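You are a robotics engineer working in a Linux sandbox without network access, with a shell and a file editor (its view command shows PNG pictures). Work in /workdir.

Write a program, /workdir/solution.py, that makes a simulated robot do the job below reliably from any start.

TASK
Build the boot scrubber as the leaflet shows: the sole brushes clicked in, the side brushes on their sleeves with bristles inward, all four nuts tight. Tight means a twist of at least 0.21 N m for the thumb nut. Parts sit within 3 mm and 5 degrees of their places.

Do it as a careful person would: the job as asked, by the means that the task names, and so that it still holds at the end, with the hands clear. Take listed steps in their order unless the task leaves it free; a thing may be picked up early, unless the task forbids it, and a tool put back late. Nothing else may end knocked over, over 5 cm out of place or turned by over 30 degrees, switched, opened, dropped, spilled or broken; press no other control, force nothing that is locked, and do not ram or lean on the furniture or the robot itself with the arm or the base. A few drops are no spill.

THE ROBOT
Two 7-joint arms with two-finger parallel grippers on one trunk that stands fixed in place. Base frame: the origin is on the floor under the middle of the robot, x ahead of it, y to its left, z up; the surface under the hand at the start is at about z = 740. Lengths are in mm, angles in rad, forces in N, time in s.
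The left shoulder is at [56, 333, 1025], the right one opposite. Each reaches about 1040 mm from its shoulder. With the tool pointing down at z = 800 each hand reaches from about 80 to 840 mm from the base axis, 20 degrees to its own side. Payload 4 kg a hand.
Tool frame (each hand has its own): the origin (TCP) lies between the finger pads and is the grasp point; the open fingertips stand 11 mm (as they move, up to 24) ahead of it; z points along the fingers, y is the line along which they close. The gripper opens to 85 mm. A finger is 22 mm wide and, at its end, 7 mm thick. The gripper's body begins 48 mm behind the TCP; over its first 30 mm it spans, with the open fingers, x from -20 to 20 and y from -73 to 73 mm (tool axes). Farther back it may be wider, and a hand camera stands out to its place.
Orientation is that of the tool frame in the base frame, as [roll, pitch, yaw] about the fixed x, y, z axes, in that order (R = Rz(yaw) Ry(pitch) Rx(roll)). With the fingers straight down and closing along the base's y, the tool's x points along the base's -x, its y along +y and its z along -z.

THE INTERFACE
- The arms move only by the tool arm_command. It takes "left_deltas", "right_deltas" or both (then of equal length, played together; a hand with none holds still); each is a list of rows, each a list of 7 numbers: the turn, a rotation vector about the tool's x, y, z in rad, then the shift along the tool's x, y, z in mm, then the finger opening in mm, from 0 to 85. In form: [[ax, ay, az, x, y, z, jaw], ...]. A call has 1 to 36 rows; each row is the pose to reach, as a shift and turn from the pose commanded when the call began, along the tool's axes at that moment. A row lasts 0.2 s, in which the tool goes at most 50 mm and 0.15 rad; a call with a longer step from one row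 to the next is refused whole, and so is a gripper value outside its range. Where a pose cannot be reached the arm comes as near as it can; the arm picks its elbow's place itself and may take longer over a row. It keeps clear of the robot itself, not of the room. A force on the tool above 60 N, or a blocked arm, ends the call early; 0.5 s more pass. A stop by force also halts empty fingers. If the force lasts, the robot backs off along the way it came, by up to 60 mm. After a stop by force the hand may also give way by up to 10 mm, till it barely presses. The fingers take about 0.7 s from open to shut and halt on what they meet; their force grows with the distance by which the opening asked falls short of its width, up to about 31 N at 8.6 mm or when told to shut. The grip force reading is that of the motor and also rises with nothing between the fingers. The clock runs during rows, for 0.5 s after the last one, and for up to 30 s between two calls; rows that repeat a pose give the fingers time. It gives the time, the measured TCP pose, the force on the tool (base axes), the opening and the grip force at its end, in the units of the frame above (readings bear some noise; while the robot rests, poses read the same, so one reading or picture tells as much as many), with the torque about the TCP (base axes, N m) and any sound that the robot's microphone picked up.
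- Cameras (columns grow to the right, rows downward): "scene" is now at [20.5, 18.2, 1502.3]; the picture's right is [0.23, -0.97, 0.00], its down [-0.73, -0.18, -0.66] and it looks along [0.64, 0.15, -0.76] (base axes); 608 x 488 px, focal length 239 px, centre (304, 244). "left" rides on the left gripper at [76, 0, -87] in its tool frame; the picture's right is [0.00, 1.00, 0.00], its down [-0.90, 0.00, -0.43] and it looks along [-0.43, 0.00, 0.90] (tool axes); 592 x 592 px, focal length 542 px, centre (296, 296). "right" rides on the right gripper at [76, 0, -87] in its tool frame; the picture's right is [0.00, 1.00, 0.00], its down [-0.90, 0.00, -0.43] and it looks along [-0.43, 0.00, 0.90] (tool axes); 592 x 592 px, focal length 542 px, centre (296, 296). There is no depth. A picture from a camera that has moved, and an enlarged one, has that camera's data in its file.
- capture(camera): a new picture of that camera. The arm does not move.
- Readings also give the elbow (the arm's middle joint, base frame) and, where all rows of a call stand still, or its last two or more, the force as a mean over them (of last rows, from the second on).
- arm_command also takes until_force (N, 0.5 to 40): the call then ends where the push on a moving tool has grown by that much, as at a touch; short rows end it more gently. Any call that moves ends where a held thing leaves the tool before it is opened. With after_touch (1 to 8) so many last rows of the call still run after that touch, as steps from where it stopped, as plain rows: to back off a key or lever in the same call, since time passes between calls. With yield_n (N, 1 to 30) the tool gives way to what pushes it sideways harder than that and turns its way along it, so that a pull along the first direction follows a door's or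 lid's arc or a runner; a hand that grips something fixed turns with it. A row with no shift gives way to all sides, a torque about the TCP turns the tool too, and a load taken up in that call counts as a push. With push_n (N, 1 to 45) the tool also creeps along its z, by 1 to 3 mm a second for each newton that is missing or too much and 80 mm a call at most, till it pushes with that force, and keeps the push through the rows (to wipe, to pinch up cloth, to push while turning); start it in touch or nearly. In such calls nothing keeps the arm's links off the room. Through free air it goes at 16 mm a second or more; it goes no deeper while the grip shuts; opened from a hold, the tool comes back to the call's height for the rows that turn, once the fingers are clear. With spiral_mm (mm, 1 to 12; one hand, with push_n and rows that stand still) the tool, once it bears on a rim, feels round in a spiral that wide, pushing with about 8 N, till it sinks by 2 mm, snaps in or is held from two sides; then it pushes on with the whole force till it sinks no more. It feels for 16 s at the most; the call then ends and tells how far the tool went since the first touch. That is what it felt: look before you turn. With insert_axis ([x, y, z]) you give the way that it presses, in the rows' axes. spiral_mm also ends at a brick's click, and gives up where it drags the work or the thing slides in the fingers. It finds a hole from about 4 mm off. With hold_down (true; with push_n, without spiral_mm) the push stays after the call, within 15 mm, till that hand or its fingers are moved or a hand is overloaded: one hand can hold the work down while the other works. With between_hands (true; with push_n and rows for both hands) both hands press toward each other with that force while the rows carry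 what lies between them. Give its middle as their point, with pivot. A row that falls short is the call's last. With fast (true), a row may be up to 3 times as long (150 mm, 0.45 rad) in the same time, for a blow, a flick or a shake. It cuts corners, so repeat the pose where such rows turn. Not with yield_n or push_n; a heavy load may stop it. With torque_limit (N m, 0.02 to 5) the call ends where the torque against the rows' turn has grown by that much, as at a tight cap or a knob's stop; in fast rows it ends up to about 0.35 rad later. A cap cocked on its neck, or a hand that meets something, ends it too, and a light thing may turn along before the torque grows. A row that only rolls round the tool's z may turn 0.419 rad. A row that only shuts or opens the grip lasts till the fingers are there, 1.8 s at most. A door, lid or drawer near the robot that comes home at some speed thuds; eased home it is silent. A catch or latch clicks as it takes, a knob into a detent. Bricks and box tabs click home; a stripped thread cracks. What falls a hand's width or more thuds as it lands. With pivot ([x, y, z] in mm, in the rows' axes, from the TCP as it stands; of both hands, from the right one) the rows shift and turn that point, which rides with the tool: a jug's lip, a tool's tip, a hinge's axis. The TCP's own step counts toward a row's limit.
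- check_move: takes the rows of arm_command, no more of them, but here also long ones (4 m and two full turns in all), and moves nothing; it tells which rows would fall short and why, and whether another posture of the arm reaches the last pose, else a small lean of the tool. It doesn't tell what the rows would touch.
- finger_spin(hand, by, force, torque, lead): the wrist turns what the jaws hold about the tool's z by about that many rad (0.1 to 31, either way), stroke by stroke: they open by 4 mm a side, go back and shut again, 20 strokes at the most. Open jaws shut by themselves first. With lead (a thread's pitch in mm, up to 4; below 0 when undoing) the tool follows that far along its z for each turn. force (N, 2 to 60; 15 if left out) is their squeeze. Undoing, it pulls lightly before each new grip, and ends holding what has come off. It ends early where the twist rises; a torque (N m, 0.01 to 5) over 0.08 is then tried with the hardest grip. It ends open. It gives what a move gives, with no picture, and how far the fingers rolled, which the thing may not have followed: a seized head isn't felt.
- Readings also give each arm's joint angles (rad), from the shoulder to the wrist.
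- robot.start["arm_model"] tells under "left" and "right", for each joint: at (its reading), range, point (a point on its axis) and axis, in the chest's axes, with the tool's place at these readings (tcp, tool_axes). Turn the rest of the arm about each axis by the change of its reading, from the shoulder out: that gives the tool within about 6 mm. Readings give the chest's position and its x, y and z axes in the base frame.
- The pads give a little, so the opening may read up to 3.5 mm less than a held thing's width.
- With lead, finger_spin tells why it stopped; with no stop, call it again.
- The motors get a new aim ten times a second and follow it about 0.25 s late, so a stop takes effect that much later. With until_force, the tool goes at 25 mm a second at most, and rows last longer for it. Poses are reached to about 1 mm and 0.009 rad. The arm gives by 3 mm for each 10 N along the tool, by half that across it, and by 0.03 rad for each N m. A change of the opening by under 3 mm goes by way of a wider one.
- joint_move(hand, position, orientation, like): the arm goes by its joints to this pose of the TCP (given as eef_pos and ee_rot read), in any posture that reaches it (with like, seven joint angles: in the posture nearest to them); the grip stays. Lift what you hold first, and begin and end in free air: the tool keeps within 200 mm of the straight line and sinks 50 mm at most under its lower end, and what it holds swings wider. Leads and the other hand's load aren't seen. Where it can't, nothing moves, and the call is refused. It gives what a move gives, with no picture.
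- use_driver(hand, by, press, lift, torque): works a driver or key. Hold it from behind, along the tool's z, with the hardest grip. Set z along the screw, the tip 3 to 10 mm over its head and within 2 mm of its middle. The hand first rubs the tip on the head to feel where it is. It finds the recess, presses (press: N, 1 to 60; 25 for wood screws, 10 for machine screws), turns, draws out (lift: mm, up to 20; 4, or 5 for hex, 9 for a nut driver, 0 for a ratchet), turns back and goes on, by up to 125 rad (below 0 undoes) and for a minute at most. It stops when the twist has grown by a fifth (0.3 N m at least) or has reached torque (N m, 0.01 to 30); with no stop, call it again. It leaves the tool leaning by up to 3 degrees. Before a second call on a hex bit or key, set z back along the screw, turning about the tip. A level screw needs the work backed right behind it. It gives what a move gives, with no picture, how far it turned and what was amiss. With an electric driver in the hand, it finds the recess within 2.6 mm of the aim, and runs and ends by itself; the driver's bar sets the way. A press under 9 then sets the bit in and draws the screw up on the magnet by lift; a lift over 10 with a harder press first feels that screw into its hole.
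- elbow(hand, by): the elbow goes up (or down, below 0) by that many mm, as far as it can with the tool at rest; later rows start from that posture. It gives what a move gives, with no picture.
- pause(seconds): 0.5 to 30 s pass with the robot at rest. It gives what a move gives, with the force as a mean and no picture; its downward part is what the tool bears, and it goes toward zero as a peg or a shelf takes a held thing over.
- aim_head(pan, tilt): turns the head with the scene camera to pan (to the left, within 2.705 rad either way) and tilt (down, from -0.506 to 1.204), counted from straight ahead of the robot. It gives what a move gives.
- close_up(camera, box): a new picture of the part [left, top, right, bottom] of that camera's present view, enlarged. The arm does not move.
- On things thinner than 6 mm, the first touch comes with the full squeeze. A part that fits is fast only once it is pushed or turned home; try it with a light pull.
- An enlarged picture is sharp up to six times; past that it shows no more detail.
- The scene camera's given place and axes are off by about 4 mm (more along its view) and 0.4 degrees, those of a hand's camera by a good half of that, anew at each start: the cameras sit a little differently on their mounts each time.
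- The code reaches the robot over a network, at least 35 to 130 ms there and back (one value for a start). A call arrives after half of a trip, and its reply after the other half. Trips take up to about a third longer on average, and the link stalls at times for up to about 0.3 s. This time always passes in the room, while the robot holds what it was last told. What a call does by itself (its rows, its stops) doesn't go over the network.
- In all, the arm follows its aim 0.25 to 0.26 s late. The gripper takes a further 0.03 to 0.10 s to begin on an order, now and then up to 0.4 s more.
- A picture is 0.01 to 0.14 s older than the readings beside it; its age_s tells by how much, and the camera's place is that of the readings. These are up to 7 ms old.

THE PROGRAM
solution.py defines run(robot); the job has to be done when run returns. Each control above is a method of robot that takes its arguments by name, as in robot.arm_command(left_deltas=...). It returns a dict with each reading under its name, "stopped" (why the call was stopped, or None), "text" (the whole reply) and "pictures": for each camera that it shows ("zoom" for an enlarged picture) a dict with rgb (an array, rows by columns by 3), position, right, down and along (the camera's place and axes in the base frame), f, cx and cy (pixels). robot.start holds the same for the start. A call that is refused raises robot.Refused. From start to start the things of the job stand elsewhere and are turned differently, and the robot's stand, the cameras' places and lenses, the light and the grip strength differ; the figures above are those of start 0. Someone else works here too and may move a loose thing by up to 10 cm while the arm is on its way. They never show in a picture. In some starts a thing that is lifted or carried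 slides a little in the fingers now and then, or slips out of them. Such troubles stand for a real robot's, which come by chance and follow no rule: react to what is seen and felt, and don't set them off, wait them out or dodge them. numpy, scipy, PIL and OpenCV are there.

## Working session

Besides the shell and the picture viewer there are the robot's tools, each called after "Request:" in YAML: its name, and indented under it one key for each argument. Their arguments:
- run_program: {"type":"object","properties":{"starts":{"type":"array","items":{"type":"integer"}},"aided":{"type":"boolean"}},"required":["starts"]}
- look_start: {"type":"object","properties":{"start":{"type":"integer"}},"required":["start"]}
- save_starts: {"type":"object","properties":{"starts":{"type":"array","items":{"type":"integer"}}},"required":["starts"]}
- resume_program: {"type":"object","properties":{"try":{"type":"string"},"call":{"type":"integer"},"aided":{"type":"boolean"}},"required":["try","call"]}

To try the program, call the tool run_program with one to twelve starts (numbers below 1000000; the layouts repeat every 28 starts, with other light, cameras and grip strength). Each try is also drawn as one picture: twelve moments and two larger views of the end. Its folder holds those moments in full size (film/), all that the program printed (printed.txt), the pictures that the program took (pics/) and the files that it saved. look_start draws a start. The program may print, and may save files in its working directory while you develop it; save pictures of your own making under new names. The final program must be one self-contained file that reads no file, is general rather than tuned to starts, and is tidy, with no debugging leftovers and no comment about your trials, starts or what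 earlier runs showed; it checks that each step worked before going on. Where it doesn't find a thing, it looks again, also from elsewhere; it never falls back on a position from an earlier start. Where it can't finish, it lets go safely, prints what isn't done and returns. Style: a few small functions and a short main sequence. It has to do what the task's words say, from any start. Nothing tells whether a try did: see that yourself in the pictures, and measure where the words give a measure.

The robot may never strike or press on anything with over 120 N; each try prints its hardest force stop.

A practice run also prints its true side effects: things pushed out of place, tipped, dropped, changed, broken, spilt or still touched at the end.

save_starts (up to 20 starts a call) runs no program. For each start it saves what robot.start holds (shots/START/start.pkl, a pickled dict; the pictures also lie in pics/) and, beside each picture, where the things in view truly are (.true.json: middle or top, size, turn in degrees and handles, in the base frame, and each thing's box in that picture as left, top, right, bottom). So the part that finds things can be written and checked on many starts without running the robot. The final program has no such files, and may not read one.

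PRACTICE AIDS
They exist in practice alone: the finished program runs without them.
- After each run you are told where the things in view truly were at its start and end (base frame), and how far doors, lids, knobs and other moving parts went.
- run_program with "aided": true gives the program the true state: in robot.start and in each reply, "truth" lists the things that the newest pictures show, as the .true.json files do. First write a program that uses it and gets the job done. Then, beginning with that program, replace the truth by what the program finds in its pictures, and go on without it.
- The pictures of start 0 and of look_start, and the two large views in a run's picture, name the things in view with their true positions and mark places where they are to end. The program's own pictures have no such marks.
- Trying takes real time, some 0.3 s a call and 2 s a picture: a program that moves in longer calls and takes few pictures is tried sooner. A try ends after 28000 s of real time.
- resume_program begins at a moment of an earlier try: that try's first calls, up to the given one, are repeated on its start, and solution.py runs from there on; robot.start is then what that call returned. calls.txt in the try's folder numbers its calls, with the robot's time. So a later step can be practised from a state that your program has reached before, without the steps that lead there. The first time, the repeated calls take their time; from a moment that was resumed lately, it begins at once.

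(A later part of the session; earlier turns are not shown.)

```bash
cd /workdir; cat dev/p4_arm.py dev/p5_plan.py
```

```text
# ---------------------------------------------------------------- arms

def hand_boxes(opening):
    """Corners of boxes round half of the hand (y > 0), in the tool's frame: finger, knuckle, body, cameras."""
    tip, y = fingertip(opening), opening / 2
    return np.array([[(-11, y, tip - 6), (11, y + 7, tip)], [(-11, y, tip - 37), (11, y + 13, tip - 6)],
                     [(-20, 12, -48), (20, y + 28, tip - 37)], [(-20, 0, -78), (20, 73, -48)],
                     [(-46, 0, -350), (46, 46, -78)], [(37, 0, -112), (80, 17, -84)], [(30, 0, -190), (86, 46, -145)]])


def hand_solids(opening):
    return [np.array(list(product(*corners.T))) * [1, side, 1] for corners in hand_boxes(opening) for side in (1, -1)]


def clearance(tool, opening, points):
    """How near the hand comes to the points (30 at most)."""
    local = (points - tool[:3, 3]) @ tool[:3, :3]
    local[:, 1] = abs(local[:, 1])
    local = local[(abs(local[:, 0] - 20) < 96) & (local[:, 1] < 103) & (local[:, 2] < 55), None]
    low, high = hand_boxes(opening).transpose(1, 0, 2)
    return np.linalg.norm(local - local.clip(low, high), axis=2).min(initial=30)


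def backed(tool, height):
    """The tool drawn back along its fingers till its TCP is at that height."""
    return tool @ frame((0, 0, (height - tool[2, 3]) / tool[2, 2]))


class Arm:
    def __init__(self, robot, side):
        self.robot, self.side = robot, side
        self.sign = 1 if side == "left" else -1
        self.shoulder = np.array([60, 330 * self.sign, 1025])
        self.reply = robot.start
        self.mount = np.linalg.inv(self.pose) @ camera_pose(robot.start["pictures"][side])
        self.jaw, self.parked, self.calibrated = 85, False, False
        self.held, self.hold = None, None    # the Thing is posed in the tool's frame
        self.heard = ""

    def read(self, name):
        return self.reply[f"{self.side}_{name}"]

    @property
    def pose(self):
        return frame(self.read("eef_pos"), Rotation.from_euler("xyz", self.read("ee_rot")).as_rotvec())

    def call(self, control, **arguments):
        """Returns why the call was stopped, or None."""
        try:
            self.reply = getattr(self.robot, control)(**arguments)
        except self.robot.Refused as refusal:
            raise Trouble(f"{control} was refused: {refusal}") from refusal
        self.heard += "".join(line for line in self.reply["text"].splitlines() if line.startswith("heard"))
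        if self.held and self.read("width") < self.held.kind.width - 8:
            name, self.held = self.held.kind.name, None
            raise Trouble(f"a {name} slipped from the fingers")
        return self.reply["stopped"]

    def play(self, rows, **options):
        self.parked = False
        rows = [[*map(float, row), float(self.jaw)] for row in rows]
        return self.call("arm_command", **{f"{self.side}_deltas": rows}, **options)

    def grip(self, opening):
        self.jaw, self.held = opening, None
        self.play([np.zeros(6)])

    def seize(self, kind, hold):
        self.grip(0)
        if not kind.width - 3.5 < self.read("width") < hold.opening - 7:
            raise Trouble(f"the fingers missed a {kind.name}")

    def posture(self, pose):
        """Shoulder-to-wrist distance, the arm's bearing, and the wrist's bend and roll with the elbow up."""
        to_wrist = apply(pose, (0, 0, -HAND)) - self.shoulder
        span, along = np.linalg.norm(to_wrist), unit(to_wrist)
        run = np.clip((UPPER_ARM ** 2 - FOREARM ** 2 + span ** 2) / (2 * span), 0, UPPER_ARM)
        elbow = run * along + np.sqrt(UPPER_ARM ** 2 - run ** 2) * unit([0, 0, 1] - along[2] * along)
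        forearm = unit(to_wrist - elbow) @ pose[:3, :3]
        return span, np.arctan2(along[1], along[0]), np.arccos(forearm[2]), np.arctan2(-forearm[1], forearm[0])

    def strain(self, pose):
        """A cost of the pose for this arm, infinite beyond its reach."""
        span, _, bend, roll = self.posture(pose)
        if 280 < span < 724 and 0.4 < bend < 1.95 and abs(roll) < 2.8:
            return max(span - 680, 0) / 40 + span / 2000 + (roll / 2.8) ** 4 + abs(roll) / 20
        return np.inf

    def facing(self, point):
        """The heading that leaves the last joint in the middle of its range."""
        return np.arctan2(*(point - self.shoulder)[1::-1]) + PI

    def line(self, target, step):
        """Poses along a straight line to the target, turning the way that the last joint allows."""
        start = self.pose
        (heading0, lean0), (heading1, lean1) = heading_and_lean(start), heading_and_lean(target)
        _, bearing, _, roll = self.posture(target)
        expected = bearing - self.posture(start)[1] - roll + self.sign * self.read("joint angles")[6]
        turn = wrap(heading1 - heading0)
        if abs(turn) > 0.3 or distance(start, target) > 100:
            turn = expected + wrap(turn - expected)
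        shift = target[:3, 3] - start[:3, 3]
        count = int(max(np.linalg.norm(shift) / step, np.hypot(turn, np.linalg.norm(lean1 - lean0)) / 0.13)) + 1
        return [tool_pose(start[:3, 3] + t * shift, heading0 + t * turn, lean0 + t * (lean1 - lean0))
                for t in np.arange(1, count + 1) / count]

    def follow(self, poses, **options):
        """Returns why the move was stopped, or None."""
        base = self.pose
        for first in range(0, len(poses), 36):
            deltas = [np.linalg.inv(base) @ pose for pose in poses[first:first + 36]]
            if self.play([[*cv2.Rodrigues(d[:3, :3])[0].ravel(), *d[:3, 3]] for d in deltas], **options):
                return self.reply["stopped"]
            base = base @ deltas[-1]
        return None

    def feel(self, target, speed, force, **options):
        """Moves at so many mm a second till it meets something; tells whether it did."""
        return bool(self.follow(self.line(target, speed / 5), until_force=force, **options))

    def move(self, target, step=40.0, adjust=lambda pose: pose):
        stopped = self.follow([adjust(pose) for pose in self.line(target, step)])
        self.call("pause", seconds=0.5)
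        if stopped or distance(self.pose, adjust(target)) > 10:
            raise Trouble(f"the {self.side} arm did not arrive: {stopped}")

    def settle(self, target, slack=0.6):
        for _ in range(4):
            if np.linalg.norm((self.pose - target)[:3, 3] * [1, 1, 0.4]) > slack:
                self.move(target, 15)

    def lifted(self, pose):
        """The pose, raised where need be till the hand and its load pass over the posts."""
        points = np.vstack([*hand_solids(self.jaw), *(self.held.solids if self.held else [])])
        return raised(pose, max(OVER_POSTS - apply(pose, points)[:, 2].min(), 0))

    def rise(self):
        if distance(self.pose, self.lifted(self.pose)) > 3:
            self.move(self.lifted(self.pose), 20)

    def travel(self, target, fence):
        """Goes over the things on the table, and turns only this side of the fence (an x)."""
        self.rise()
        for pose in (self.pose, target):
            if pose[0, 3] > fence + 5:
                self.move(tool_pose((fence, *pose[1:3, 3]), heading_and_lean(pose)[0]), adjust=self.lifted)
        self.move(target, adjust=self.lifted)

    def park(self, fence):
        """Out of the scene camera's view and the other arm's way, with the elbow up."""
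        home = tool_pose((400, 640 * self.sign, 1000), PI + 0.74 * self.sign)
        if self.parked:
            return
        self.call("pause", seconds=0.5)
        here = self.pose
        try:
            self.travel(tool_pose((min(here[0, 3], 480), here[1, 3], max(here[2, 3], 980)), heading_and_lean(here)[0]), fence)
            self.travel(home, fence)
        except Trouble:
            self.rise()
        if not self.held and abs(np.array(self.read("joint angles")) - HOME_JOINTS).max() > 0.6:
            self.call("joint_move", hand=self.side, position=home[:3, 3].tolist(), like=HOME_JOINTS,
                      orientation=Rotation.from_matrix(home[:3, :3]).as_euler("xyz").tolist())
        self.parked = True

    def look(self):
        view = View(self.robot.capture(camera=self.side)["pictures"][self.side], self.pose @ self.mount)
        view.shade(view.hidden, [apply(self.pose, grown(solid, 0.7)) for solid in hand_solids(self.read("width"))[:6]])
        return view

    def viewpoint(self, point, heading, far, obstacles, aside=0.0, pitch=0.0):
        """The pose nearest to the wishes from which the hand's camera has the point in view, or None."""
        found = []
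        for turn, tilt, roll in product((0, -0.4, 0.4, -0.9, 0.9), np.arange(0, 1, 0.22), (0, -0.25, 0.25, -0.5, 0.5)):
            tool = tool_pose((0, 0, 0), heading + turn, (roll, tilt))
            tool[:3, 3] = point - apply(tool @ self.mount, (aside, -0.15 * far, far))
            if tool[2, 3] > OVER_POSTS + 20 and self.strain(tool) < 1.6:
                found.append((abs(turn) + abs(tilt - pitch) + 1.5 * abs(roll), tool))
        found.sort(key=lambda entry: entry[0])
        return next((tool for _, tool in found if clearance(tool, 85, obstacles) > 25), None)


# ---------------------------------------------------------------- the table and what is on it

class Job:
    def __init__(self, robot):
        self.robot = robot
        self.arms = [Arm(robot, "left"), Arm(robot, "right")]
        self.head_correction = np.eye(4)
        self.plate, self.extent, self.surveyed = None, None, False
        self.fixtures, self.loose, self.refuted = [], [], []
        self.filled, self.tight = [], []

    def at(self, place, height=0.0):
        return Thing(place.kind, raised(self.plate.pose @ place.pose, height))

    def open_places(self, kind=None):
        return [place for place in PLACES if place not in self.filled and kind in (None, place.kind)]

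    @property
    def built(self):
        """The plate, with what is on it counted as hiding its outline."""
        return replace(PLATE, bristles=[solid for place in self.filled for solid in place.solids])

    @property
    def fence(self):
        """The x up to which a hand may turn freely in front of the leaflet."""
        tall = [thing.cloud[thing.cloud[:, 2] > OVER_POSTS - 10, 0].min() for thing in self.fixtures if thing.kind is LEAFLET]
        return min(tall, default=np.inf) - 110

    def obstacles(self, *but):
        things = [self.plate, *self.fixtures, *self.loose, *map(self.at, self.filled)]
        return np.vstack([thing.cloud for thing in things if thing not in but])

    def use(self, arm):
        for other in self.arms:
            if other is not arm:
                other.park(self.fence)
        return arm


def find_plate(job, view):
    found = detect(view, job.built, WORK_AREA, 1, rise=1.0)
    if not found:
        return False
    pose = found[0].pose
    if job.plate and pose[:2, 0] @ job.plate.pose[:2, 0] < 0:
        pose = pose @ flat(0, 0, 0, PI)
    job.plate = Thing(PLATE, raised(pose, TABLE - pose[2, 3]))
    return True


def survey(job):
    """Parks the arms and finds everything anew with the scene camera."""
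    for arm in job.arms:
        arm.park(job.fence)
    for pan in (0, 0.25, -0.25):
        job.robot.aim_head(pan=pan, tilt=0.95)
        view = table_view(job.robot, job.head_correction)
        if find_plate(job, view):
            break
    else:
        raise Trouble("the plate is not to be seen")
    if all(arm.calibrated for arm in job.arms) and not any(arm.held for arm in job.arms):
        measure_plate(job)
        correction = calibrate([view], Thing(job.built, job.plate.pose), 0.001, 2)[1]
        job.head_correction, view.pose = job.head_correction @ correction, view.pose @ correction
    job.fixtures = detect(view, LEAFLET, WORK_AREA, 1, rise=0.1) + detect(view, BOARD, WORK_AREA, 1, rise=0.1)
    job.loose = []
    view.shade(view.hidden, [thing.solids[0] for thing in job.refuted])
    add_loose(job, view, rise=0.1)
    if job.extent is None:
        job.extent = table_extent(view, job.obstacles())
    job.surveyed = True


def add_loose(job, view, rise):
    """Adds the parts in a picture that aren't yet known, and aren't just drawn on the leaflet."""
    view.shade(view.hidden, [thing.solids[0] for thing in [*job.loose, *map(job.at, job.filled)]])
    drawn = view.shade(np.zeros_like(view.hidden), [apply(thing.pose, LEAFLET.bulk[0]) for thing in job.fixtures if thing.kind is LEAFLET])
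    known = job.loose + job.filled + [arm.held for arm in job.arms if arm.held]
    for kind in (SIDE, SOLE, SLEEVE, NUT):
        missing = sum(place.kind is kind for place in PLACES) - sum(thing.kind is kind for thing in known)
        if missing > 0:
            found = detect(view, kind, WORK_AREA, missing + 1, rise)
            job.loose += [thing for thing in found if not view.read(drawn, np.r_[thing.middle[:2], TABLE])][:missing]


def search(job, kind):
    """Looks the table over with the hand cameras till a part of this kind turns up."""
    low, high = job.extent + [[50, 100], [-150, -100]]
    spots = [np.array([x, y, TABLE]) for y in np.linspace(low[1], high[1], 5) for x in np.linspace(low[0], high[0], 3)]
    for spot in [job.plate.middle, *spots]:
        arm = job.arms[int(spot[1] < 0)]
        tool = arm.viewpoint(spot, arm.facing(spot), 420, job.obstacles(), pitch=0.4)
        if tool is not None:
            job.use(arm).travel(tool, job.fence)
            add_loose(job, arm.look(), rise=1.5)
            if any(thing.kind is kind for thing in job.loose):
                return
    raise Trouble(f"no {kind.name} is to be found")


def plate_views(job, arm, wishes):
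    """Pictures of the plate, each wished as a turn of the hand, a distance, a shift aside and a pitch."""
    views = []
    for turn, far, aside, pitch in wishes:
        tool = arm.viewpoint(job.plate.middle, arm.facing(job.plate.middle) + turn, far, job.obstacles(), aside, pitch)
        if tool is not None:
            job.use(arm).travel(tool, job.fence)
            views.append(arm.look())
    if len(views) < len(wishes) * 0.6:
        raise Trouble(f"the {arm.side} hand can't get a view of the plate")
    return views


def calibrate_hand(job, arm):
    views = plate_views(job, arm, [(-2.2, 400, 70, 0), (-1.4, 300, -50, 0.4), (-0.4, 420, -90, 0),
                                   (0.4, 300, 50, 0.2), (1.4, 400, 90, 0.5), (2.2, 310, -50, 0)])
    job.plate.pose, correction = calibrate(views, job.plate, 10, 1)
    arm.mount, arm.calibrated = arm.mount @ correction, True


def measure_plate(job):
    """Measures where the plate is, and notes parts that have slid from the fingers onto their posts."""
    arm = job.arms[int(job.plate.middle[1] < 0)]
    views = plate_views(job, arm, [(-1.2, 380, 0, 0.2), (1.2, 380, 0, 0.2)])
    pose, support = refine(views, Thing(job.built, job.plate.pose), reach=15)
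    if support < 0.5:
        raise Trouble("the plate is not where it was")
    job.plate.pose = pose
    for kind in {place.kind for place in job.open_places()[:1]} - {SOLE}:
        job.filled += [place for place in job.open_places(kind) if any(seated(job, place, view) for view in views)]


def seated(job, place, view):
    """The part in that place as the picture shows it, or None. A nut may still be high on its post."""
    expected = job.at(place, NUT.let_go * (place.kind is NUT and place not in job.tight))
    view = copy(view)
    view.hidden = view.shade(view.hidden.copy(), [apply(job.plate.pose, cylinder(9, 59, 119, x, y))
                                                  for x, y in POSTS if place.kind is SLEEVE])
    pose, support = refine([view], expected, reach=3, rise=2)
    return Thing(place.kind, pose) if support > 0.6 and distance(pose, expected.pose) < 4.5 else None


def check_plate(job, view):
    """Makes sure that the plate has not been moved. One picture corrects its pose only in part."""
    pose, support = refine([view], Thing(job.built, job.plate.pose), reach=3)
    if support < 0.5 or abs(apply(pose, PLATE.body) - job.plate.solids[0]).max() > 2.5:
        raise Trouble("the plate is not where it was")
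    job.plate.pose[:2, 3] += (pose - job.plate.pose)[:2, 3] / 5


# ---------------------------------------------------------------- planning

@dataclass
class Grip:
    cost: float
    arm: Arm
    hold: Hold
    twin: np.ndarray


def best_grip(arm, thing, hold, obstacles, picking):
    """The cheapest turn in which the arm can take up (or put down) the thing in this hold, or None."""
    reachable, own = [], thing.cloud
    for twin in thing.kind.twins:
        tool = thing.pose @ twin @ hold.tool
        if tool[2, 2] < -0.5 and abs(tool[2, 1]) < abs(hold.tool[2, 1]) + 0.15:
            over = raised(tool, OVER_POSTS - thing.pose[2, 3])
            poses = [tool, over, backed(tool, LOOK_HEIGHT)][:2 + picking]
            reachable.append((max(map(arm.strain, poses)), twin, poses))
    best, hand = None, np.vstack(hand_solids(hold.opening))
    for strain, twin, poses in sorted(reachable, key=lambda entry: entry[0]):
        if strain == np.inf or best and best.cost < strain + 0.1:
            break
        room = min(clearance(pose, hold.opening, obstacles) for pose in poses)
        if room > 3 and clearance(poses[0], hold.opening, own) > 1 and apply(poses[0], hand)[:, 2].min() > own[:, 2].min() + 1.5:
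            cost = strain + 8 / room - 8 / 30
            best = best if best and best.cost < cost else Grip(cost, arm, hold, twin)
    return best


def direct_plan(job, thing, place, obstacles):
    """The cheapest (cost, grip to take up, grip to put down) with the fingers straight down, or None."""
    best = None
    for hold, arm in product([hold for hold in thing.kind.holds if hold.upright], job.arms):
        if best and best[0] < hold.cost + 0.8:
            break
        pick = best_grip(arm, thing, hold, obstacles, True)
        put = pick and best_grip(arm, job.at(place, place.kind.let_go), hold, obstacles, False)
        if put and (not best or hold.cost + pick.cost + put.cost < best[0]):
            best = (hold.cost + pick.cost + put.cost, pick, put)
    return best


def free_spots(job, thing, rest, obstacles):
    """Poses on the table with room for the thing to rest so, the roomiest and handiest first."""
    (low, high), near, found = job.extent, KDTree(obstacles[:, :2]), []
    grid = np.mgrid[low[0]:min(high[0], job.fence + 30, 740):25, low[1]:high[1]:25].reshape(2, -1).T
    for yaw in [0] if thing.kind.round and rest[2, 2] > 0.9 else np.arange(12) * PI / 6:
        points = grid[:, None] + apply(flat(0, 0, 0, yaw) @ rest, thing.kind.footprint)[:, :2]
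        room = near.query(points, distance_upper_bound=80)[0].min(1).clip(1, 80) * ((points > low) & (points < high)).all(axis=(1, 2))
        cost = 300 / (room + 1) + np.hypot(grid[:, 0] - 560, grid[:, 1] - thing.middle[1] / 2) / 200
        found += [(cost[k], flat(*grid[k], TABLE, yaw) @ rest) for k in np.flatnonzero(room > 24)]
    return [Thing(thing.kind, pose) for _, pose in sorted(found, key=lambda entry: entry[0])]


def find_spot(job, spots, arm, hold, obstacles, places=()):
    """The first spot at which the arm can put a thing down so that it can go on, to one of the places if any are given."""
    for spot in spots[:400]:
        put = best_grip(arm, spot, hold, obstacles, False)
        upright = spot.pose[2, 2] > 0.9
        onward = [other for other in spot.kind.holds if (other.upright if upright else other.tool[2, 2] < -0.5)]
        if put and any(best_grip(taker, spot, other, obstacles, True) for other, taker in product(onward, job.arms)):
            if not (places and upright) or any(direct_plan(job, spot, place, obstacles) for place in places):
                return spot, put
    return None


def relay_plan(job, thing, places=(), keep_free=()):
    """A grip that takes the thing up in any hold, a better spot for it and the grip there, or None."""
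    obstacles, picks = job.obstacles(thing), []
    for hold, arm in product(thing.kind.holds, job.arms):
        if len(picks) < 8 and (pick := best_grip(arm, thing, hold, obstacles, True)):
            picks.append(pick)
    for rest in thing.kind.rests if picks else ():
        spots = free_spots(job, thing, rest, np.vstack([obstacles, *keep_free]))
        for pick in sorted(picks, key=lambda pick: pick.cost + pick.hold.cost):
            if found := find_spot(job, spots, pick.arm, pick.hold, obstacles, places):
                return pick, *found
    return None


def plate_strain(job, pose):
    """The cost of the open place that is hardest to reach, were the plate there."""
    def strain(place):
        tool = pose @ place.pose @ place.kind.holds[0].tool
        over = raised(tool, OVER_POSTS - TABLE - place.pose[2, 3])
        return min(arm.strain(tool_pose(over[:3, 3], arm.facing(over[:3, 3]))) for arm in job.arms)

    return max(strain(place) for place in PLACES if place not in (job.tight if place.kind is NUT else job.filled))


def pull_plan(job):
    """The best shift that brings the plate within reach, and the parts that are in its way."""
    def in_way(thing):
        gaps = [(abs(apply(np.linalg.inv(flat(*share * shift) @ job.plate.pose), thing.cloud))[:, :2] - PLATE.body.max(0)[:2]).max(1).min()
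                for share in np.linspace(0, 1, 5)]
        return min(gaps) < min(gaps[0] - 1, 14)

    plans = []
    for shift in np.mgrid[-240:1:16, -240:241:16, :1].reshape(3, -1).T:
        end = Thing(PLATE, flat(*shift) @ job.plate.pose)
        strain, outline = plate_strain(job, end.pose), end.solids[0][:, :2]
        if strain < np.inf and ((outline > job.extent[0]) & (outline < job.extent[1])).all() and not any(map(in_way, job.fixtures)):
            things = list(filter(in_way, job.loose))
            plans.append((np.linalg.norm(shift) / 60 + strain + len(things), flat(*shift), things))
    if not plans:
        raise Trouble("the plate can't be brought within reach")
    return min(plans, key=lambda plan: plan[0])[1:]
```

```bash
cd /workdir; cat dev/p6_job.py; cat dev/log.py dev/notight.py dev/mk.sh dev/sum.sh dev/lg.sh dev/sub.py; ls dev runs
```

```text
# ---------------------------------------------------------------- handling

def sight(job, thing, view):
    """Finds the thing in a hand camera's picture; tells whether it is about where it was taken to be."""
    found = detect(view, thing.kind, (thing.middle[:2] - 130, thing.middle[:2] + 130), 3, rise=1.5)
    others = [other for other in job.loose + [job.at(place) for place in job.filled] if other is not thing]
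    found = [one for one in found if all(np.linalg.norm(one.middle - other.middle) > 20 for other in others)]
    if not found:
        job.refuted.append(thing)
        raise Trouble(f"a {thing.kind.name} is not where it was")
    seen = min(found, key=lambda one: np.linalg.norm(one.middle - thing.middle))
    corners = apply(thing.pose, thing.kind.body)
    gap, thing.pose = min(((abs(apply(seen.pose @ twin, thing.kind.body) - corners).max(), seen.pose @ twin)
                           for twin in thing.kind.twins), key=lambda entry: entry[0])
    return gap < 16


def take(job, thing, grip):
    """Takes the thing up. False if it turned out to stand elsewhere, so that the plan must be made anew."""
    arm, kind = job.use(grip.arm), thing.kind

    def tool(back=0.0):
        return thing.pose @ grip.twin @ grip.hold.tool @ frame((0, 0, -back))

    arm.jaw = grip.hold.opening
    arm.travel(backed(tool(), LOOK_HEIGHT), job.fence)
    views = [arm.look()]
    if not sight(job, thing, views[0]):
        return False
    arm.move(tool(50), 25)
    pose, support = refine(views + [arm.look()], thing, reach=3, rise=3)
    if support < 0.5:
        raise Trouble(f"a {kind.name} is not where it was")
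    thing.pose = pose
    arm.settle(tool(42), 1.2)
    if arm.feel(tool(), 25, 8):
        raise Trouble(f"the fingers met something on their way to a {kind.name}")
    arm.settle(tool(), 1.2)
    arm.seize(kind, grip.hold)
    job.loose.remove(thing)
    arm.held, arm.hold = Thing(kind, np.linalg.inv(grip.hold.tool)), grip.hold
    arm.rise()
    return True


def check_hold(arm):
    """Measures how the thing sits in the fingers; tells whether it could."""
    def place(numbers, _):
        return arm.pose @ frame(numbers[:3], numbers[3:]) @ arm.held.pose

    view = arm.look()
    for reach in (3, 12):
        numbers, support = fit_outline([view], arm.held.kind, place, np.array([1, .2, 1, .003, .015, .003]) * reach / 3, reach)
        if support > 0.7:
            arm.held.pose = frame(numbers[:3], numbers[3:]) @ arm.held.pose
            return True
    return False


def let_go(arm):
    arm.grip(arm.hold.opening)
    arm.rise()


def set_down(job, spot, grip):
    arm = grip.arm

    def tool(height):
        return raised(spot.pose @ grip.twin @ grip.hold.tool, height)

    arm.travel(tool(0), job.fence)
    arm.move(tool(45), 20)
    arm.feel(tool(6), 25, 6) or arm.feel(tool(-12), 6, 3)
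    let_go(arm)
    job.loose.append(spot)


def relay(job, thing, **wishes):
    """Moves a thing to a better spot; tells whether there was one."""
    plan = relay_plan(job, thing, **wishes)
    if plan and take(job, thing, plan[0]):
        set_down(job, *plan[1:])
    return bool(plan)


def insert(job, place, grip):
    """Brings the held part down on its place. It is let go only once it is there."""
    arm, kind = grip.arm, place.kind

    def tool(height):
        return job.at(place, height).pose @ grip.twin @ np.linalg.inv(arm.held.pose)

    def height():
        return (arm.pose @ arm.held.pose)[2, 3] - tool(0)[2, 3] - (tool(0)[:3, :3] @ arm.held.pose[:3, 3])[2]

    def lower(to, speed, force):
        return height() > to + 1 and arm.feel(raised(arm.pose, to - height()), speed, force, yield_n=2)

    def there():
        return "snap" in arm.heard if kind is SOLE else height() < kind.let_go + 2.5

    arm.travel(tool(0), job.fence)
    arm.heard = ""
    for _ in range(3):
        arm.move(tool(kind.entry + 14), 25)
        if not check_hold(arm):
            raise Trouble(f"a {kind.name} has shifted too far in the fingers")
        arm.settle(tool(kind.entry + 4), 0.8)
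        for _ in range(2):
            lower(max(kind.entry - 10, kind.let_go - 3), 6, 7) or lower(kind.let_go + 5, 25, 9) or lower(kind.let_go - 3, 6, 7)
            if not there():
                arm.play([np.zeros(6)] * 3, push_n=10 if kind is SOLE else 6, spiral_mm=4)
            if there():
                return let_go(arm)
    raise Trouble(f"a {kind.name} would not go into its place")


def confirm(job, place, arm):
    """Looks that a part sits in its place, and returns it."""
    tool = arm.viewpoint(job.at(place).middle, heading_and_lean(arm.pose)[0], 250, job.obstacles())
    if tool is not None:
        arm.travel(tool, job.fence)
    view = arm.look()
    part = seated(job, place, view)
    if part is None:
        raise Trouble(f"a {place.kind.name} is not in its place")
    if place not in job.filled:
        job.filled.append(place)
    check_plate(job, view)
    return part


def bring_plate_near(job):
    """One step toward having the plate within reach: clears its way, or draws it by its middle frame."""
    shift, in_way = pull_plan(job)
    if in_way:
        swept = [job.plate.cloud + share * shift[:3, 3] for share in (0.5, 1, 1.2)]
        if not any(relay(job, thing, keep_free=swept) for thing in in_way):
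            raise Trouble("the plate's way can't be cleared")
        return
    handle = job.at(PLACES[1]) if PLACES[1] in job.filled else Thing(FRAME, job.plate.pose)
    posts = np.vstack([apply(job.plate.pose, filled(post)) for post in PLATE.bulk[1:]])
    obstacles = np.vstack([posts, *[thing.cloud for thing in job.loose + job.fixtures]])
    grips = [grip for hold, arm in product(handle.kind.holds, job.arms) if (grip := best_grip(arm, handle, hold, obstacles, True))
             and arm.strain(shift @ handle.pose @ grip.twin @ hold.tool) < np.inf]
    if not grips:
        raise Trouble("no hand can draw the plate")
    grip = min(grips, key=lambda grip: grip.cost + grip.hold.cost)
    arm, tool = job.use(grip.arm), handle.pose @ grip.twin @ grip.hold.tool
    arm.jaw, job.surveyed = grip.hold.opening, False
    arm.travel(backed(tool, LOOK_HEIGHT), job.fence)
    check_plate(job, arm.look())
    if arm.feel(tool, 25, 8):
        raise Trouble("the fingers met something on their way to the plate")
    arm.settle(tool)
    arm.seize(handle.kind, grip.hold)
    arm.feel(shift @ arm.pose, 25, 30)
    arm.grip(grip.hold.opening)
    arm.rise()


def advance(job, kind):
    """One step toward fitting a part of this kind."""
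    places = job.open_places(kind)
    things = [thing for thing in job.loose if thing.kind is kind]
    if plate_strain(job, job.plate.pose) == np.inf:
        return bring_plate_near(job)
    if not things:
        return search(job, kind)
    plans = [(plan, thing, place) for thing, place in product(things, places)
             if (plan := direct_plan(job, thing, place, job.obstacles(thing)))]
    if plans:
        (_, pick, put), thing, place = min(plans, key=lambda entry: entry[0][0])
        if take(job, thing, pick):
            insert(job, place, put)
            confirm(job, place, put.arm)
    elif not any(relay(job, thing, places=places) for thing in things):
        neighbours = [other for other in job.loose if 0 < np.linalg.norm(other.middle - things[0].middle) < 130]
        if not any(relay(job, other, keep_free=[grown(things[0].cloud, 40)]) for other in neighbours):
            raise Trouble(f"no hand can get at a {kind.name}")


def tighten(job, place):
    nut = job.at(place, NUT.let_go)
    grips = [grip for arm in job.arms if (grip := best_grip(arm, nut, NUT.holds[0], job.obstacles(), False))]
    if not grips:
        return bring_plate_near(job)
    grip = min(grips, key=lambda grip: grip.cost)
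    arm = job.use(grip.arm)
    arm.jaw = grip.hold.opening
    confirm(job, place, arm)
    tool = job.at(place, NUT.let_go - 1).pose @ grip.twin @ grip.hold.tool
    arm.travel(tool, job.fence)
    if arm.feel(tool, 25, 8):
        raise Trouble("the fingers met something on their way to a nut")
    arm.settle(tool)
    for _ in range(8):
        arm.call("finger_spin", hand=arm.side, by=31, lead=THREAD_PITCH, torque=NUT_TORQUE)
        if "stopped:" in arm.reply["text"]:
            break
    arm.jaw, twisted = arm.read("width"), "rose to the torque" in arm.reply["text"]
    arm.rise()
    if not twisted:
        raise Trouble("a nut would not tighten")
    job.tight.append(place)


def recover(job):
    """Looks at the whole table anew and frees the hands."""
    for arm in job.arms:
        if arm.jaw == 0 and not arm.held:
            arm.grip(min(arm.read("width") + 13, 85))
    survey(job)
    for arm in job.arms:
        if arm.held:
            thing = Thing(arm.held.kind, arm.pose @ arm.held.pose)
            spots = [spot for rest in thing.kind.rests for spot in free_spots(job, thing, rest, job.obstacles())[:200]]
            found = find_spot(job, spots, arm, arm.hold, job.obstacles())
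            if not found:
                raise Trouble(f"there is no room to put a {thing.kind.name} down")
            set_down(job, *found)
            survey(job)


def persist(job, finished, step, *arguments):
    """Repeats a step till its aim is reached, looking at the whole table anew after any trouble."""
    troubles = 0
    for _ in range(60):
        try:
            if finished():
                return
            step(job, *arguments) if job.surveyed else recover(job)
        except Trouble as trouble:
            print("trouble:", trouble)
            troubles, job.surveyed = troubles + 1, False
            if troubles > 4:
                raise
    raise Trouble("the job is not getting on")


def run(robot):
    job = Job(robot)
    try:
        for arm in job.arms:
            persist(job, lambda: arm.calibrated, calibrate_hand, arm)
        job.surveyed = False
        for kind in (SOLE, SLEEVE, SIDE, NUT):
            persist(job, lambda: not job.open_places(kind), advance, kind)
        for place in PLACES[-4:]:
            persist(job, lambda: place in job.tight, tighten, place)
        print("The boot scrubber is built.")
    except Trouble:
        print("Not done:", [place.kind.name for place in job.open_places()], 4 - len(job.tight), "nuts not tight")
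    for arm in job.arms:
        arm.park(job.fence)


# ---- DEV HOOKS
import pickle, time, builtins, traceback, os
np.set_printoptions(precision=2, suppress=True, linewidth=200)
LOG = open('log.txt', 'w'); ST = dict(n=0, clock=0, depth=0, truth={})
def log(*a):
    LOG.write(f"{ST['clock']:7.1f} " + ' ' * ST['depth'] + ' '.join(str(x) for x in a) + '\n'); LOG.flush()
def pz(p):
    if p[2, 2] < -0.3:
        h, l = heading_and_lean(p); return f"{p[:3,3].round(1)} h{np.degrees(h):.1f} l{np.degrees(l).round(1)}"
    return f"{p[:3,3].round(2)} y{np.degrees(np.arctan2(-p[0,1],p[1,1])):.2f} t{np.degrees(np.arccos(min(1,p[2,2]))):.0f}"
def show(a):
    if isinstance(a, Thing): return f"<{a.kind.name} {pz(a.pose)}>"
    if isinstance(a, Grip): return f"<{a.arm.side} c{a.cost:.1f} hold {pz(a.hold.tool)}>"
    if isinstance(a, Arm): return a.side
    if isinstance(a, Kind): return a.name
    return ''
def traced(name):
    f = globals()[name]
    def g(*a, **k):
        log('>', name, *[s for s in map(show, a) if s]); ST['depth'] += 1; t = time.process_time()
        try: r = f(*a, **k)
        except Trouble as e: log('!! TROUBLE', e); raise
        finally: ST['depth'] -= 1
        if name == 'survey':
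            for t in [a[0].plate] + a[0].fixtures + a[0].loose: log('   ', show(t))
            log('extent', a[0].extent.ravel(), 'filled', len(a[0].filled))
        if name in ('measure_plate', 'calibrate_hand'): log('    plate', pz(a[0].plate.pose))
        if name == 'check_hold': log('    held dev', (a[0].held.pose @ a[0].hold.tool)[:3, 3], np.degrees(cv2.Rodrigues((a[0].held.pose @ a[0].hold.tool)[:3, :3])[0].ravel()))
        return r
    globals()[name] = g
for _n in 'survey search calibrate_hand measure_plate check_plate take check_hold set_down relay insert confirm bring_plate_near tighten'.split():
    if _n in globals(): traced(_n)
_vi = View.__init__
def _view(self, picture, pose):
    _vi(self, picture, pose); ST['n'] += 1; self.id = ST['n']
    cv2.imwrite(f'v{self.id:03d}.png', picture['rgb'][..., ::-1])
    pickle.dump(dict(pose=pose, f=picture['f'], cx=picture['cx'], cy=picture['cy'], tool=ST.get('tool'), width=ST.get('width'), truth=ST.get('lasttruth')), open(f'v{self.id:03d}.pkl', 'wb'))
View.__init__ = _view
_fo = fit_outline; FITS = []
def fit_outline(views, kind, place, spread, reach):
    n, sup = _fo(views, kind, place, spread, reach)
    FITS.append(dict(ids=[v.id for v in views], kind=kind.name, poses=[place(n, v) for v in views], cams=[v.pose for v in views], sup=sup, det=ST.get('det')))
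    if not ST.get('det'): log('  fit', kind.name, [v.id for v in views], f'sup {sup:.2f}', np.array(n).round(3).tolist())
    return n, sup
_de = detect
def detect(view, kind, *a, **k):
    ST['det'] = 1; i = len(FITS); r = _de(view, kind, *a, **k); ST['det'] = 0
    log('  detect', kind.name, view.id, len(r), sorted([round(float(f['sup']), 2) for f in FITS[i:]])[::-1]); return r
class Spy:
    def __init__(s, r): s.r = r; s.start = r.start; s.Refused = r.Refused; s.k = 0
    def __getattr__(s, name):
        def f(**k):
            r = getattr(s.r, name)(**k); s.k += 1
            if r.get('clock') is not None: ST['clock'] = r['clock']; ST['last'] = r
            side = k.get('hand') or next((x[:-7] for x in k if x.endswith('_deltas')), None)
            if name == 'capture':
                ST['lasttruth'] = r.get('truth'); c = k['camera']; l = ST.get('last')
                if c != 'scene': ST['tool'] = frame(l[c + '_eef_pos'], Rotation.from_euler('xyz', l[c + '_ee_rot']).as_rotvec()); ST['width'] = l[c + '_width']
            extra = [l.replace('the force on the tool changed by as much as was asked','force').split('; the commanded')[0][:170] for l in r['text'].split('\n') if l.startswith(('stop', 'heard', 'the ', 'fingers', 'strokes')) or 'short' in l]
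            if side:
                p = frame(r[side + '_eef_pos'], Rotation.from_euler('xyz', r[side + '_ee_rot']).as_rotvec())
                log(f'. #{s.k}', side[0], name[:5], len(k.get(side + '_deltas', [])), {a: b for a, b in k.items() if a in ('until_force', 'push_n')} or '', pz(p), 'F', r[side + '_contact_force'], 'w', r[side + '_width'], 'q', np.round(r[side + '_joint angles'], 1).tolist(), *extra)
            elif extra and name == 'pause': log('. pause', *extra)
            return r
        return f
_run = run
def print(*a): log('PRINT', *a)
def run(robot):
    try: _run(Spy(robot))
    except Exception: log(traceback.format_exc()); builtins.print(traceback.format_exc()[-600:])
    finally: pickle.dump(FITS, open('fits.pkl', 'wb')); log('cpu', time.process_time())
def tighten(job, place): job.tight.append(place)
#!/bin/sh
# mk.sh [extra files]  -> solution.py
cd /workdir/dev && cat p1_geom.py p2_things.py p3_vision.py p4_arm.py p5_plan.py p6_job.py "$@" > ../solution.py && python -m py_compile ../solution.py && wc -l ../solution.py
#!/bin/sh
# sum.sh NNN : one block per start
for d in /workdir/runs/$1_start*; do echo "== $(basename $d) $(tail -1 $d/log.txt | cut -c1-20) ins $(grep -c '> insert' $d/log.txt) rel $(grep -c '> set_down' $d/log.txt) spiral $(grep -c push_n $d/log.txt) $(grep -o 'heard: [a-z]*' $d/log.txt | sort | uniq -c | tr -s ' \n' ' ')"; grep "PRINT\|Error\|File" $d/log.txt | sed 's/ *PRINT//; s/trouble: //' | cut -c1-110; done
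#!/bin/sh
# lg.sh RUN : short log
grep -v '\. #\|     <\|detect\|> check_plate\|> recover\|> measure' /workdir/runs/$1/log.txt | cut -c1-${2:-150}
def sub(p,pairs):
    p='/workdir/dev/'+p; s=open(p).read()
    for a,b in pairs:
        if isinstance(a,tuple):
            i=s.index(a[0]); j=s.index(a[1],i) if a[1] else len(s); s=s[:i]+b+s[j:]
        else:
            assert a in s,(p,a); s=s.replace(a,b)
    open(p,'w').write(s)
dev:
ba.py
ba0.pkl
c1.py
cmp.py
e1.py
e2.py
e3.py
e4.py
e5.py
exp.py
lg.sh
lib0.py
log.py
map.py
mk.sh
notight.py
ov.py
p1_geom.py
p2_things.py
p3_vision.py
p4_arm.py
p5_plan.py
p6_job.py
reach.py
sub.py
sum.sh
t.py
th.py
tp.py
tpa.sh
tv.py
util.py
vis0.py

runs:
002_start1
004_start0
005_start0
006_start0
007_start0
008_start13
008_start17
008_start20
008_start26
008_start4
008_start7
009_start0
010_start0
011_start0
011_start2
012_start2
013_start0
013_start1
013_start13
013_start22
013_start26
013_start4
```

```bash
cd /workdir; dev/sum.sh 013; dev/lg.sh 013_start0 130 | head -120
```

```text
== 013_start0   487.2 cpu 94.42136 ins 4 rel 2 spiral 0  3 heard: snap 
  162.6 a sole brush has shifted too far in the fingers
  355.2 a sole brush is not where it was
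  407.7 a sole brush slipped from the fingers
  444.8 no hand can get at a sole brush
  469.1 no hand can get at a sole brush
  469.1 Not done: ['sole brush', 'sleeve', 'sleeve', 'sleeve', 'sleeve', 'side brush', 'side brush', 'nut', 'n
== 013_start1   567.3 cpu 71.78064 ins 6 rel 7 spiral 0  3 heard: snap 
  506.1 the left arm did not arrive: None
  521.0 the left arm did not arrive: None
  534.8 the left arm did not arrive: None
  550.0 the left arm did not arrive: None
  564.0 the left arm did not arrive: None
  564.0 Not done: ['sleeve', 'side brush', 'side brush', 'nut', 'nut', 'nut', 'nut'] 4 nuts not tight
== 013_start13   760.8 cpu 45.21199 ins 13 rel 3 spiral 0  3 heard: snap 
  750.7 The boot scrubber is built.
== 013_start22  1273.8 cpu 132.3836 ins 14 rel 7 spiral 0  3 heard: snap 
  359.2 a sole brush has shifted too far in the fingers
  453.7 the left arm did not arrive: stopped in row 2 (left hand): the force on the tool passed its limit at 6
  871.0 a side brush is not where it was
  934.1 no hand can get at a side brush
 1265.0 The boot scrubber is built.
== 013_start26   992.6 cpu 147.0511 ins 3 rel 2 spiral 0  2 heard: snap 1 heard: thud 
  501.9 a sole brush slipped from the fingers
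  668.8 no sole brush is to be found
  773.0 no sole brush is to be found
  877.3 no sole brush is to be found
  984.1 no sole brush is to be found
  984.1 Not done: ['sole brush', 'sleeve', 'sleeve', 'sleeve', 'sleeve', 'side brush', 'side brush', 'nut', 'n
== 013_start4   646.2 cpu 113.3193 ins 0 rel 4 spiral 0 
  207.4 the right arm did not arrive: None
  341.3 a sole brush is not where it was
  398.4 the left arm did not arrive: None
  533.5 a sole brush is not where it was
  638.6 a sole brush is not where it was
  638.6 Not done: ['sole brush', 'sole brush', 'sole brush', 'sleeve', 'sleeve', 'sleeve', 'sleeve', 'side bru
    0.0 > survey
   25.1 extent [ 312.82 -550.2   895.67  705.88] filled 0
   25.1 > calibrate_hand left
   65.5    fit plate [3, 4, 5, 6, 7, 8] sup 0.94 [-7.877, 0.271, -0.004, 0.333, 2.08, 0.54, -0.004, 0.004, -0.003]
   65.5     plate [500.05  71.78 740.  ] y91.45 t0
   65.5 > calibrate_hand right
   97.4    fit plate [9, 10, 11, 12, 13, 14] sup 0.93 [-0.107, 0.121, -0.0, -0.619, 1.57, 1.279, 0.001, -0.002, 0.001]
   97.4     plate [499.93  71.67 740.  ] y91.42 t0
   97.4 > survey
  123.7     fit plate [17, 18] sup 0.94 [-0.036, -8.037, -0.0, -0.004]
  123.7      plate [500.01  71.64 740.  ] y91.44 t0
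  123.7    fit plate [16] sup 0.96 [0.0, -0.0, 0.0, -1.849, -0.421, 2.262, -0.001, -0.007, -0.0]
  123.7 extent [ 312.82 -550.2   895.67  705.88] filled 0
  123.7 > take <sole brush [477.21 537.23 740.  ] y4.01 t0> <left c0.6 hold [ 0.   0.  38.5] h-0.0 l[0. 0.]>
  145.5    fit sole brush [19, 20] sup 0.96 [0.645, 0.123, -0.177, 0.001]
  154.8 > insert <sole brush [ 0. 66.  9.] y-0.00 t0> <left c0.8 hold [ 0.   0.  38.5] h-0.0 l[0. 0.]>
  162.6  > check_hold left
  162.6     fit sole brush [21] sup 0.00 [0.0, 0.0, 0.0, 0.0, 0.0, 0.0]
  162.6     fit sole brush [21] sup 0.00 [0.0, 0.0, 0.0, 0.0, 0.0, 0.0]
  162.6      held dev [0. 0. 0.] [0. 0. 0.]
  162.6  !! TROUBLE a sole brush has shifted too far in the fingers
  162.6 PRINT trouble: a sole brush has shifted too far in the fingers
  162.6 > survey
  175.9 extent [ 312.82 -550.2   895.67  705.88] filled 0
  175.9 > set_down <sole brush [712.82 474.8  740.  ] y90.00 t0> <left c0.9 hold [ 0.   0.  38.5] h-0.0 l[0. 0.]>
  204.1 > survey
  227.7     fit plate [26, 27] sup 0.94 [-0.29, 0.09, 0.0, -0.002]
  227.7      plate [499.94  71.88 740.  ] y91.49 t0
  227.7    fit plate [25] sup 0.95 [-0.0, -0.0, 0.0, 0.012, -0.502, 0.761, -0.001, -0.0, -0.001]
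  227.7 extent [ 312.82 -550.2   895.67  705.88] filled 0
  227.7 > take <sole brush [711.87 409.27 740.  ] y89.44 t0> <left c0.6 hold [ 0.   0.  38.5] h-0.0 l[0. 0.]>
  247.6    fit sole brush [28, 29] sup 1.00 [0.096, -0.127, 0.42, -0.001]
  256.3 > insert <sole brush [ 0. 66.  9.] y-0.00 t0> <left c0.8 hold [ 0.   0.  38.5] h-0.0 l[0. 0.]>
  267.5  > check_hold left
  267.5     fit sole brush [30] sup 1.00 [-0.466, 0.1, -0.256, -0.0, 0.012, 0.001]
  267.5      held dev [-0.47  0.1  -0.26] [-0.02  0.71  0.07]
  277.9 > confirm <sole brush [ 0. 66.  9.] y-0.00 t0> left
  281.7    fit sole brush [31] sup 0.98 [-0.127, -0.652, 2.843, 0.003]
  281.7     fit plate [31] sup 0.93 [-0.057, 0.006, 0.0, -0.001]
  281.7 > take <sole brush [482.47 403.61 740.  ] y6.11 t0> <left c0.9 hold [ 0.   0.  38.5] h-0.0 l[0. 0.]>
  289.3    fit sole brush [32, 33] sup 0.94 [1.068, 0.144, -0.383, 0.0]
  298.2 > insert <sole brush [  0. -66.   9.] y-0.00 t0> <left c0.9 hold [ 0.   0.  38.5] h-0.0 l[0. 0.]>
  305.3  > check_hold left
  305.3     fit sole brush [34] sup 0.97 [-0.626, 0.106, 0.313, -0.001, -0.0, 0.002]
  305.3      held dev [-0.63  0.11  0.31] [-0.03 -0.01  0.1 ]
  314.1 > confirm <sole brush [  0. -66.   9.] y-0.00 t0> left
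  315.9    fit sole brush [35] sup 0.98 [-0.248, -0.63, 2.892, 0.0]
  315.9     fit plate [35] sup 0.90 [-0.301, -0.009, -0.0, 0.001]
  315.9 > relay <sole brush [376.09 351.8  740.  ] y93.87 t0>
  315.9  > take <sole brush [376.09 351.8  740.  ] y93.87 t0> <left c0.5 hold [ 0.   3.3 34.3] h-0.0 l[8. 0.]>
  326.3     fit sole brush [36, 37] sup 0.94 [0.462, -0.133, 0.081, 0.003]
  335.0  > set_down <sole brush [512.82 324.8  740.  ] y-0.00 t0> <left c0.3 hold [ 0.   3.3 34.3] h-0.0 l[8. 0.]>
  350.4 > take <sole brush [512.82 324.8  740.  ] y-0.00 t0> <left c0.2 hold [ 0.   0.  38.5] h-0.0 l[0. 0.]>
  355.2    fit sole brush [38, 39] sup 0.00 [-0.008, -0.005, 0.037, 0.0]
  355.2  !! TROUBLE a sole brush is not where it was
  355.2 PRINT trouble: a sole brush is not where it was
  355.2 > survey
  379.0     fit plate [42, 43] sup 0.93 [0.051, -0.337, -0.002, -0.001]
  379.0      plate [500.05  71.56 740.  ] y91.51 t0
  379.0    fit plate [41] sup 0.95 [0.0, -0.0, 0.0, -0.087, -0.326, -0.337, -0.0, -0.0, -0.0]
  379.0 extent [ 312.82 -550.2   895.67  705.88] filled 2
  379.0 > take <sole brush [454.9  366.81 740.  ] y-0.00 t0> <left c0.3 hold [ 0.   0.  38.5] h-0.0 l[0. 0.]>
  393.4    fit sole brush [44, 45] sup 0.97 [0.021, -0.068, 0.378, -0.0]
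  402.0 > insert <sole brush [0. 0. 9.] y-0.00 t0> <left c0.9 hold [ 0.   0.  38.5] h-0.0 l[0. 0.]>
  407.7  !! TROUBLE a sole brush slipped from the fingers
  407.7 PRINT trouble: a sole brush slipped from the fingers
  409.6 > survey
  432.6     fit plate [48, 49] sup 0.94 [0.049, 0.004, -0.001, -0.0]
  432.6      plate [500.06  71.46 740.  ] y91.51 t0
  432.6    fit plate [47] sup 0.94 [-0.0, -0.0, 0.0, -0.019, -0.317, -0.158, -0.0, 0.0, -0.0]
  432.6 extent [ 312.82 -550.2   895.67  705.88] filled 2
  432.6 > search sole brush
  444.8 > relay <sole brush [498.32  72.55 740.29] y91.45 t0>
  444.8 PRINT trouble: no hand can get at a sole brush
  444.8 > survey
  469.1     fit plate [53, 54] sup 0.94 [-0.312, -0.037, -0.0, -0.001]
  469.1      plate [499.72  71.43 740.  ] y91.44 t0
  469.1    fit plate [52] sup 0.94 [-0.0, -0.0, 0.0, 0.001, -0.379, 0.121, -0.0, -0.0, -0.001]
  469.1 extent [ 312.82 -550.2   895.67  705.88] filled 2
  469.1 > relay <sole brush [502.95  71.89 740.  ] y92.00 t0>
  469.1 PRINT trouble: no hand can get at a sole brush
  469.1 PRINT Not done: ['sole brush', 'sleeve', 'sleeve', 'sleeve', 'sleeve', 'side brush', 'side brush', 'nut', 'nut', 'nut', 'n
  487.2 cpu 94.421365454
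```

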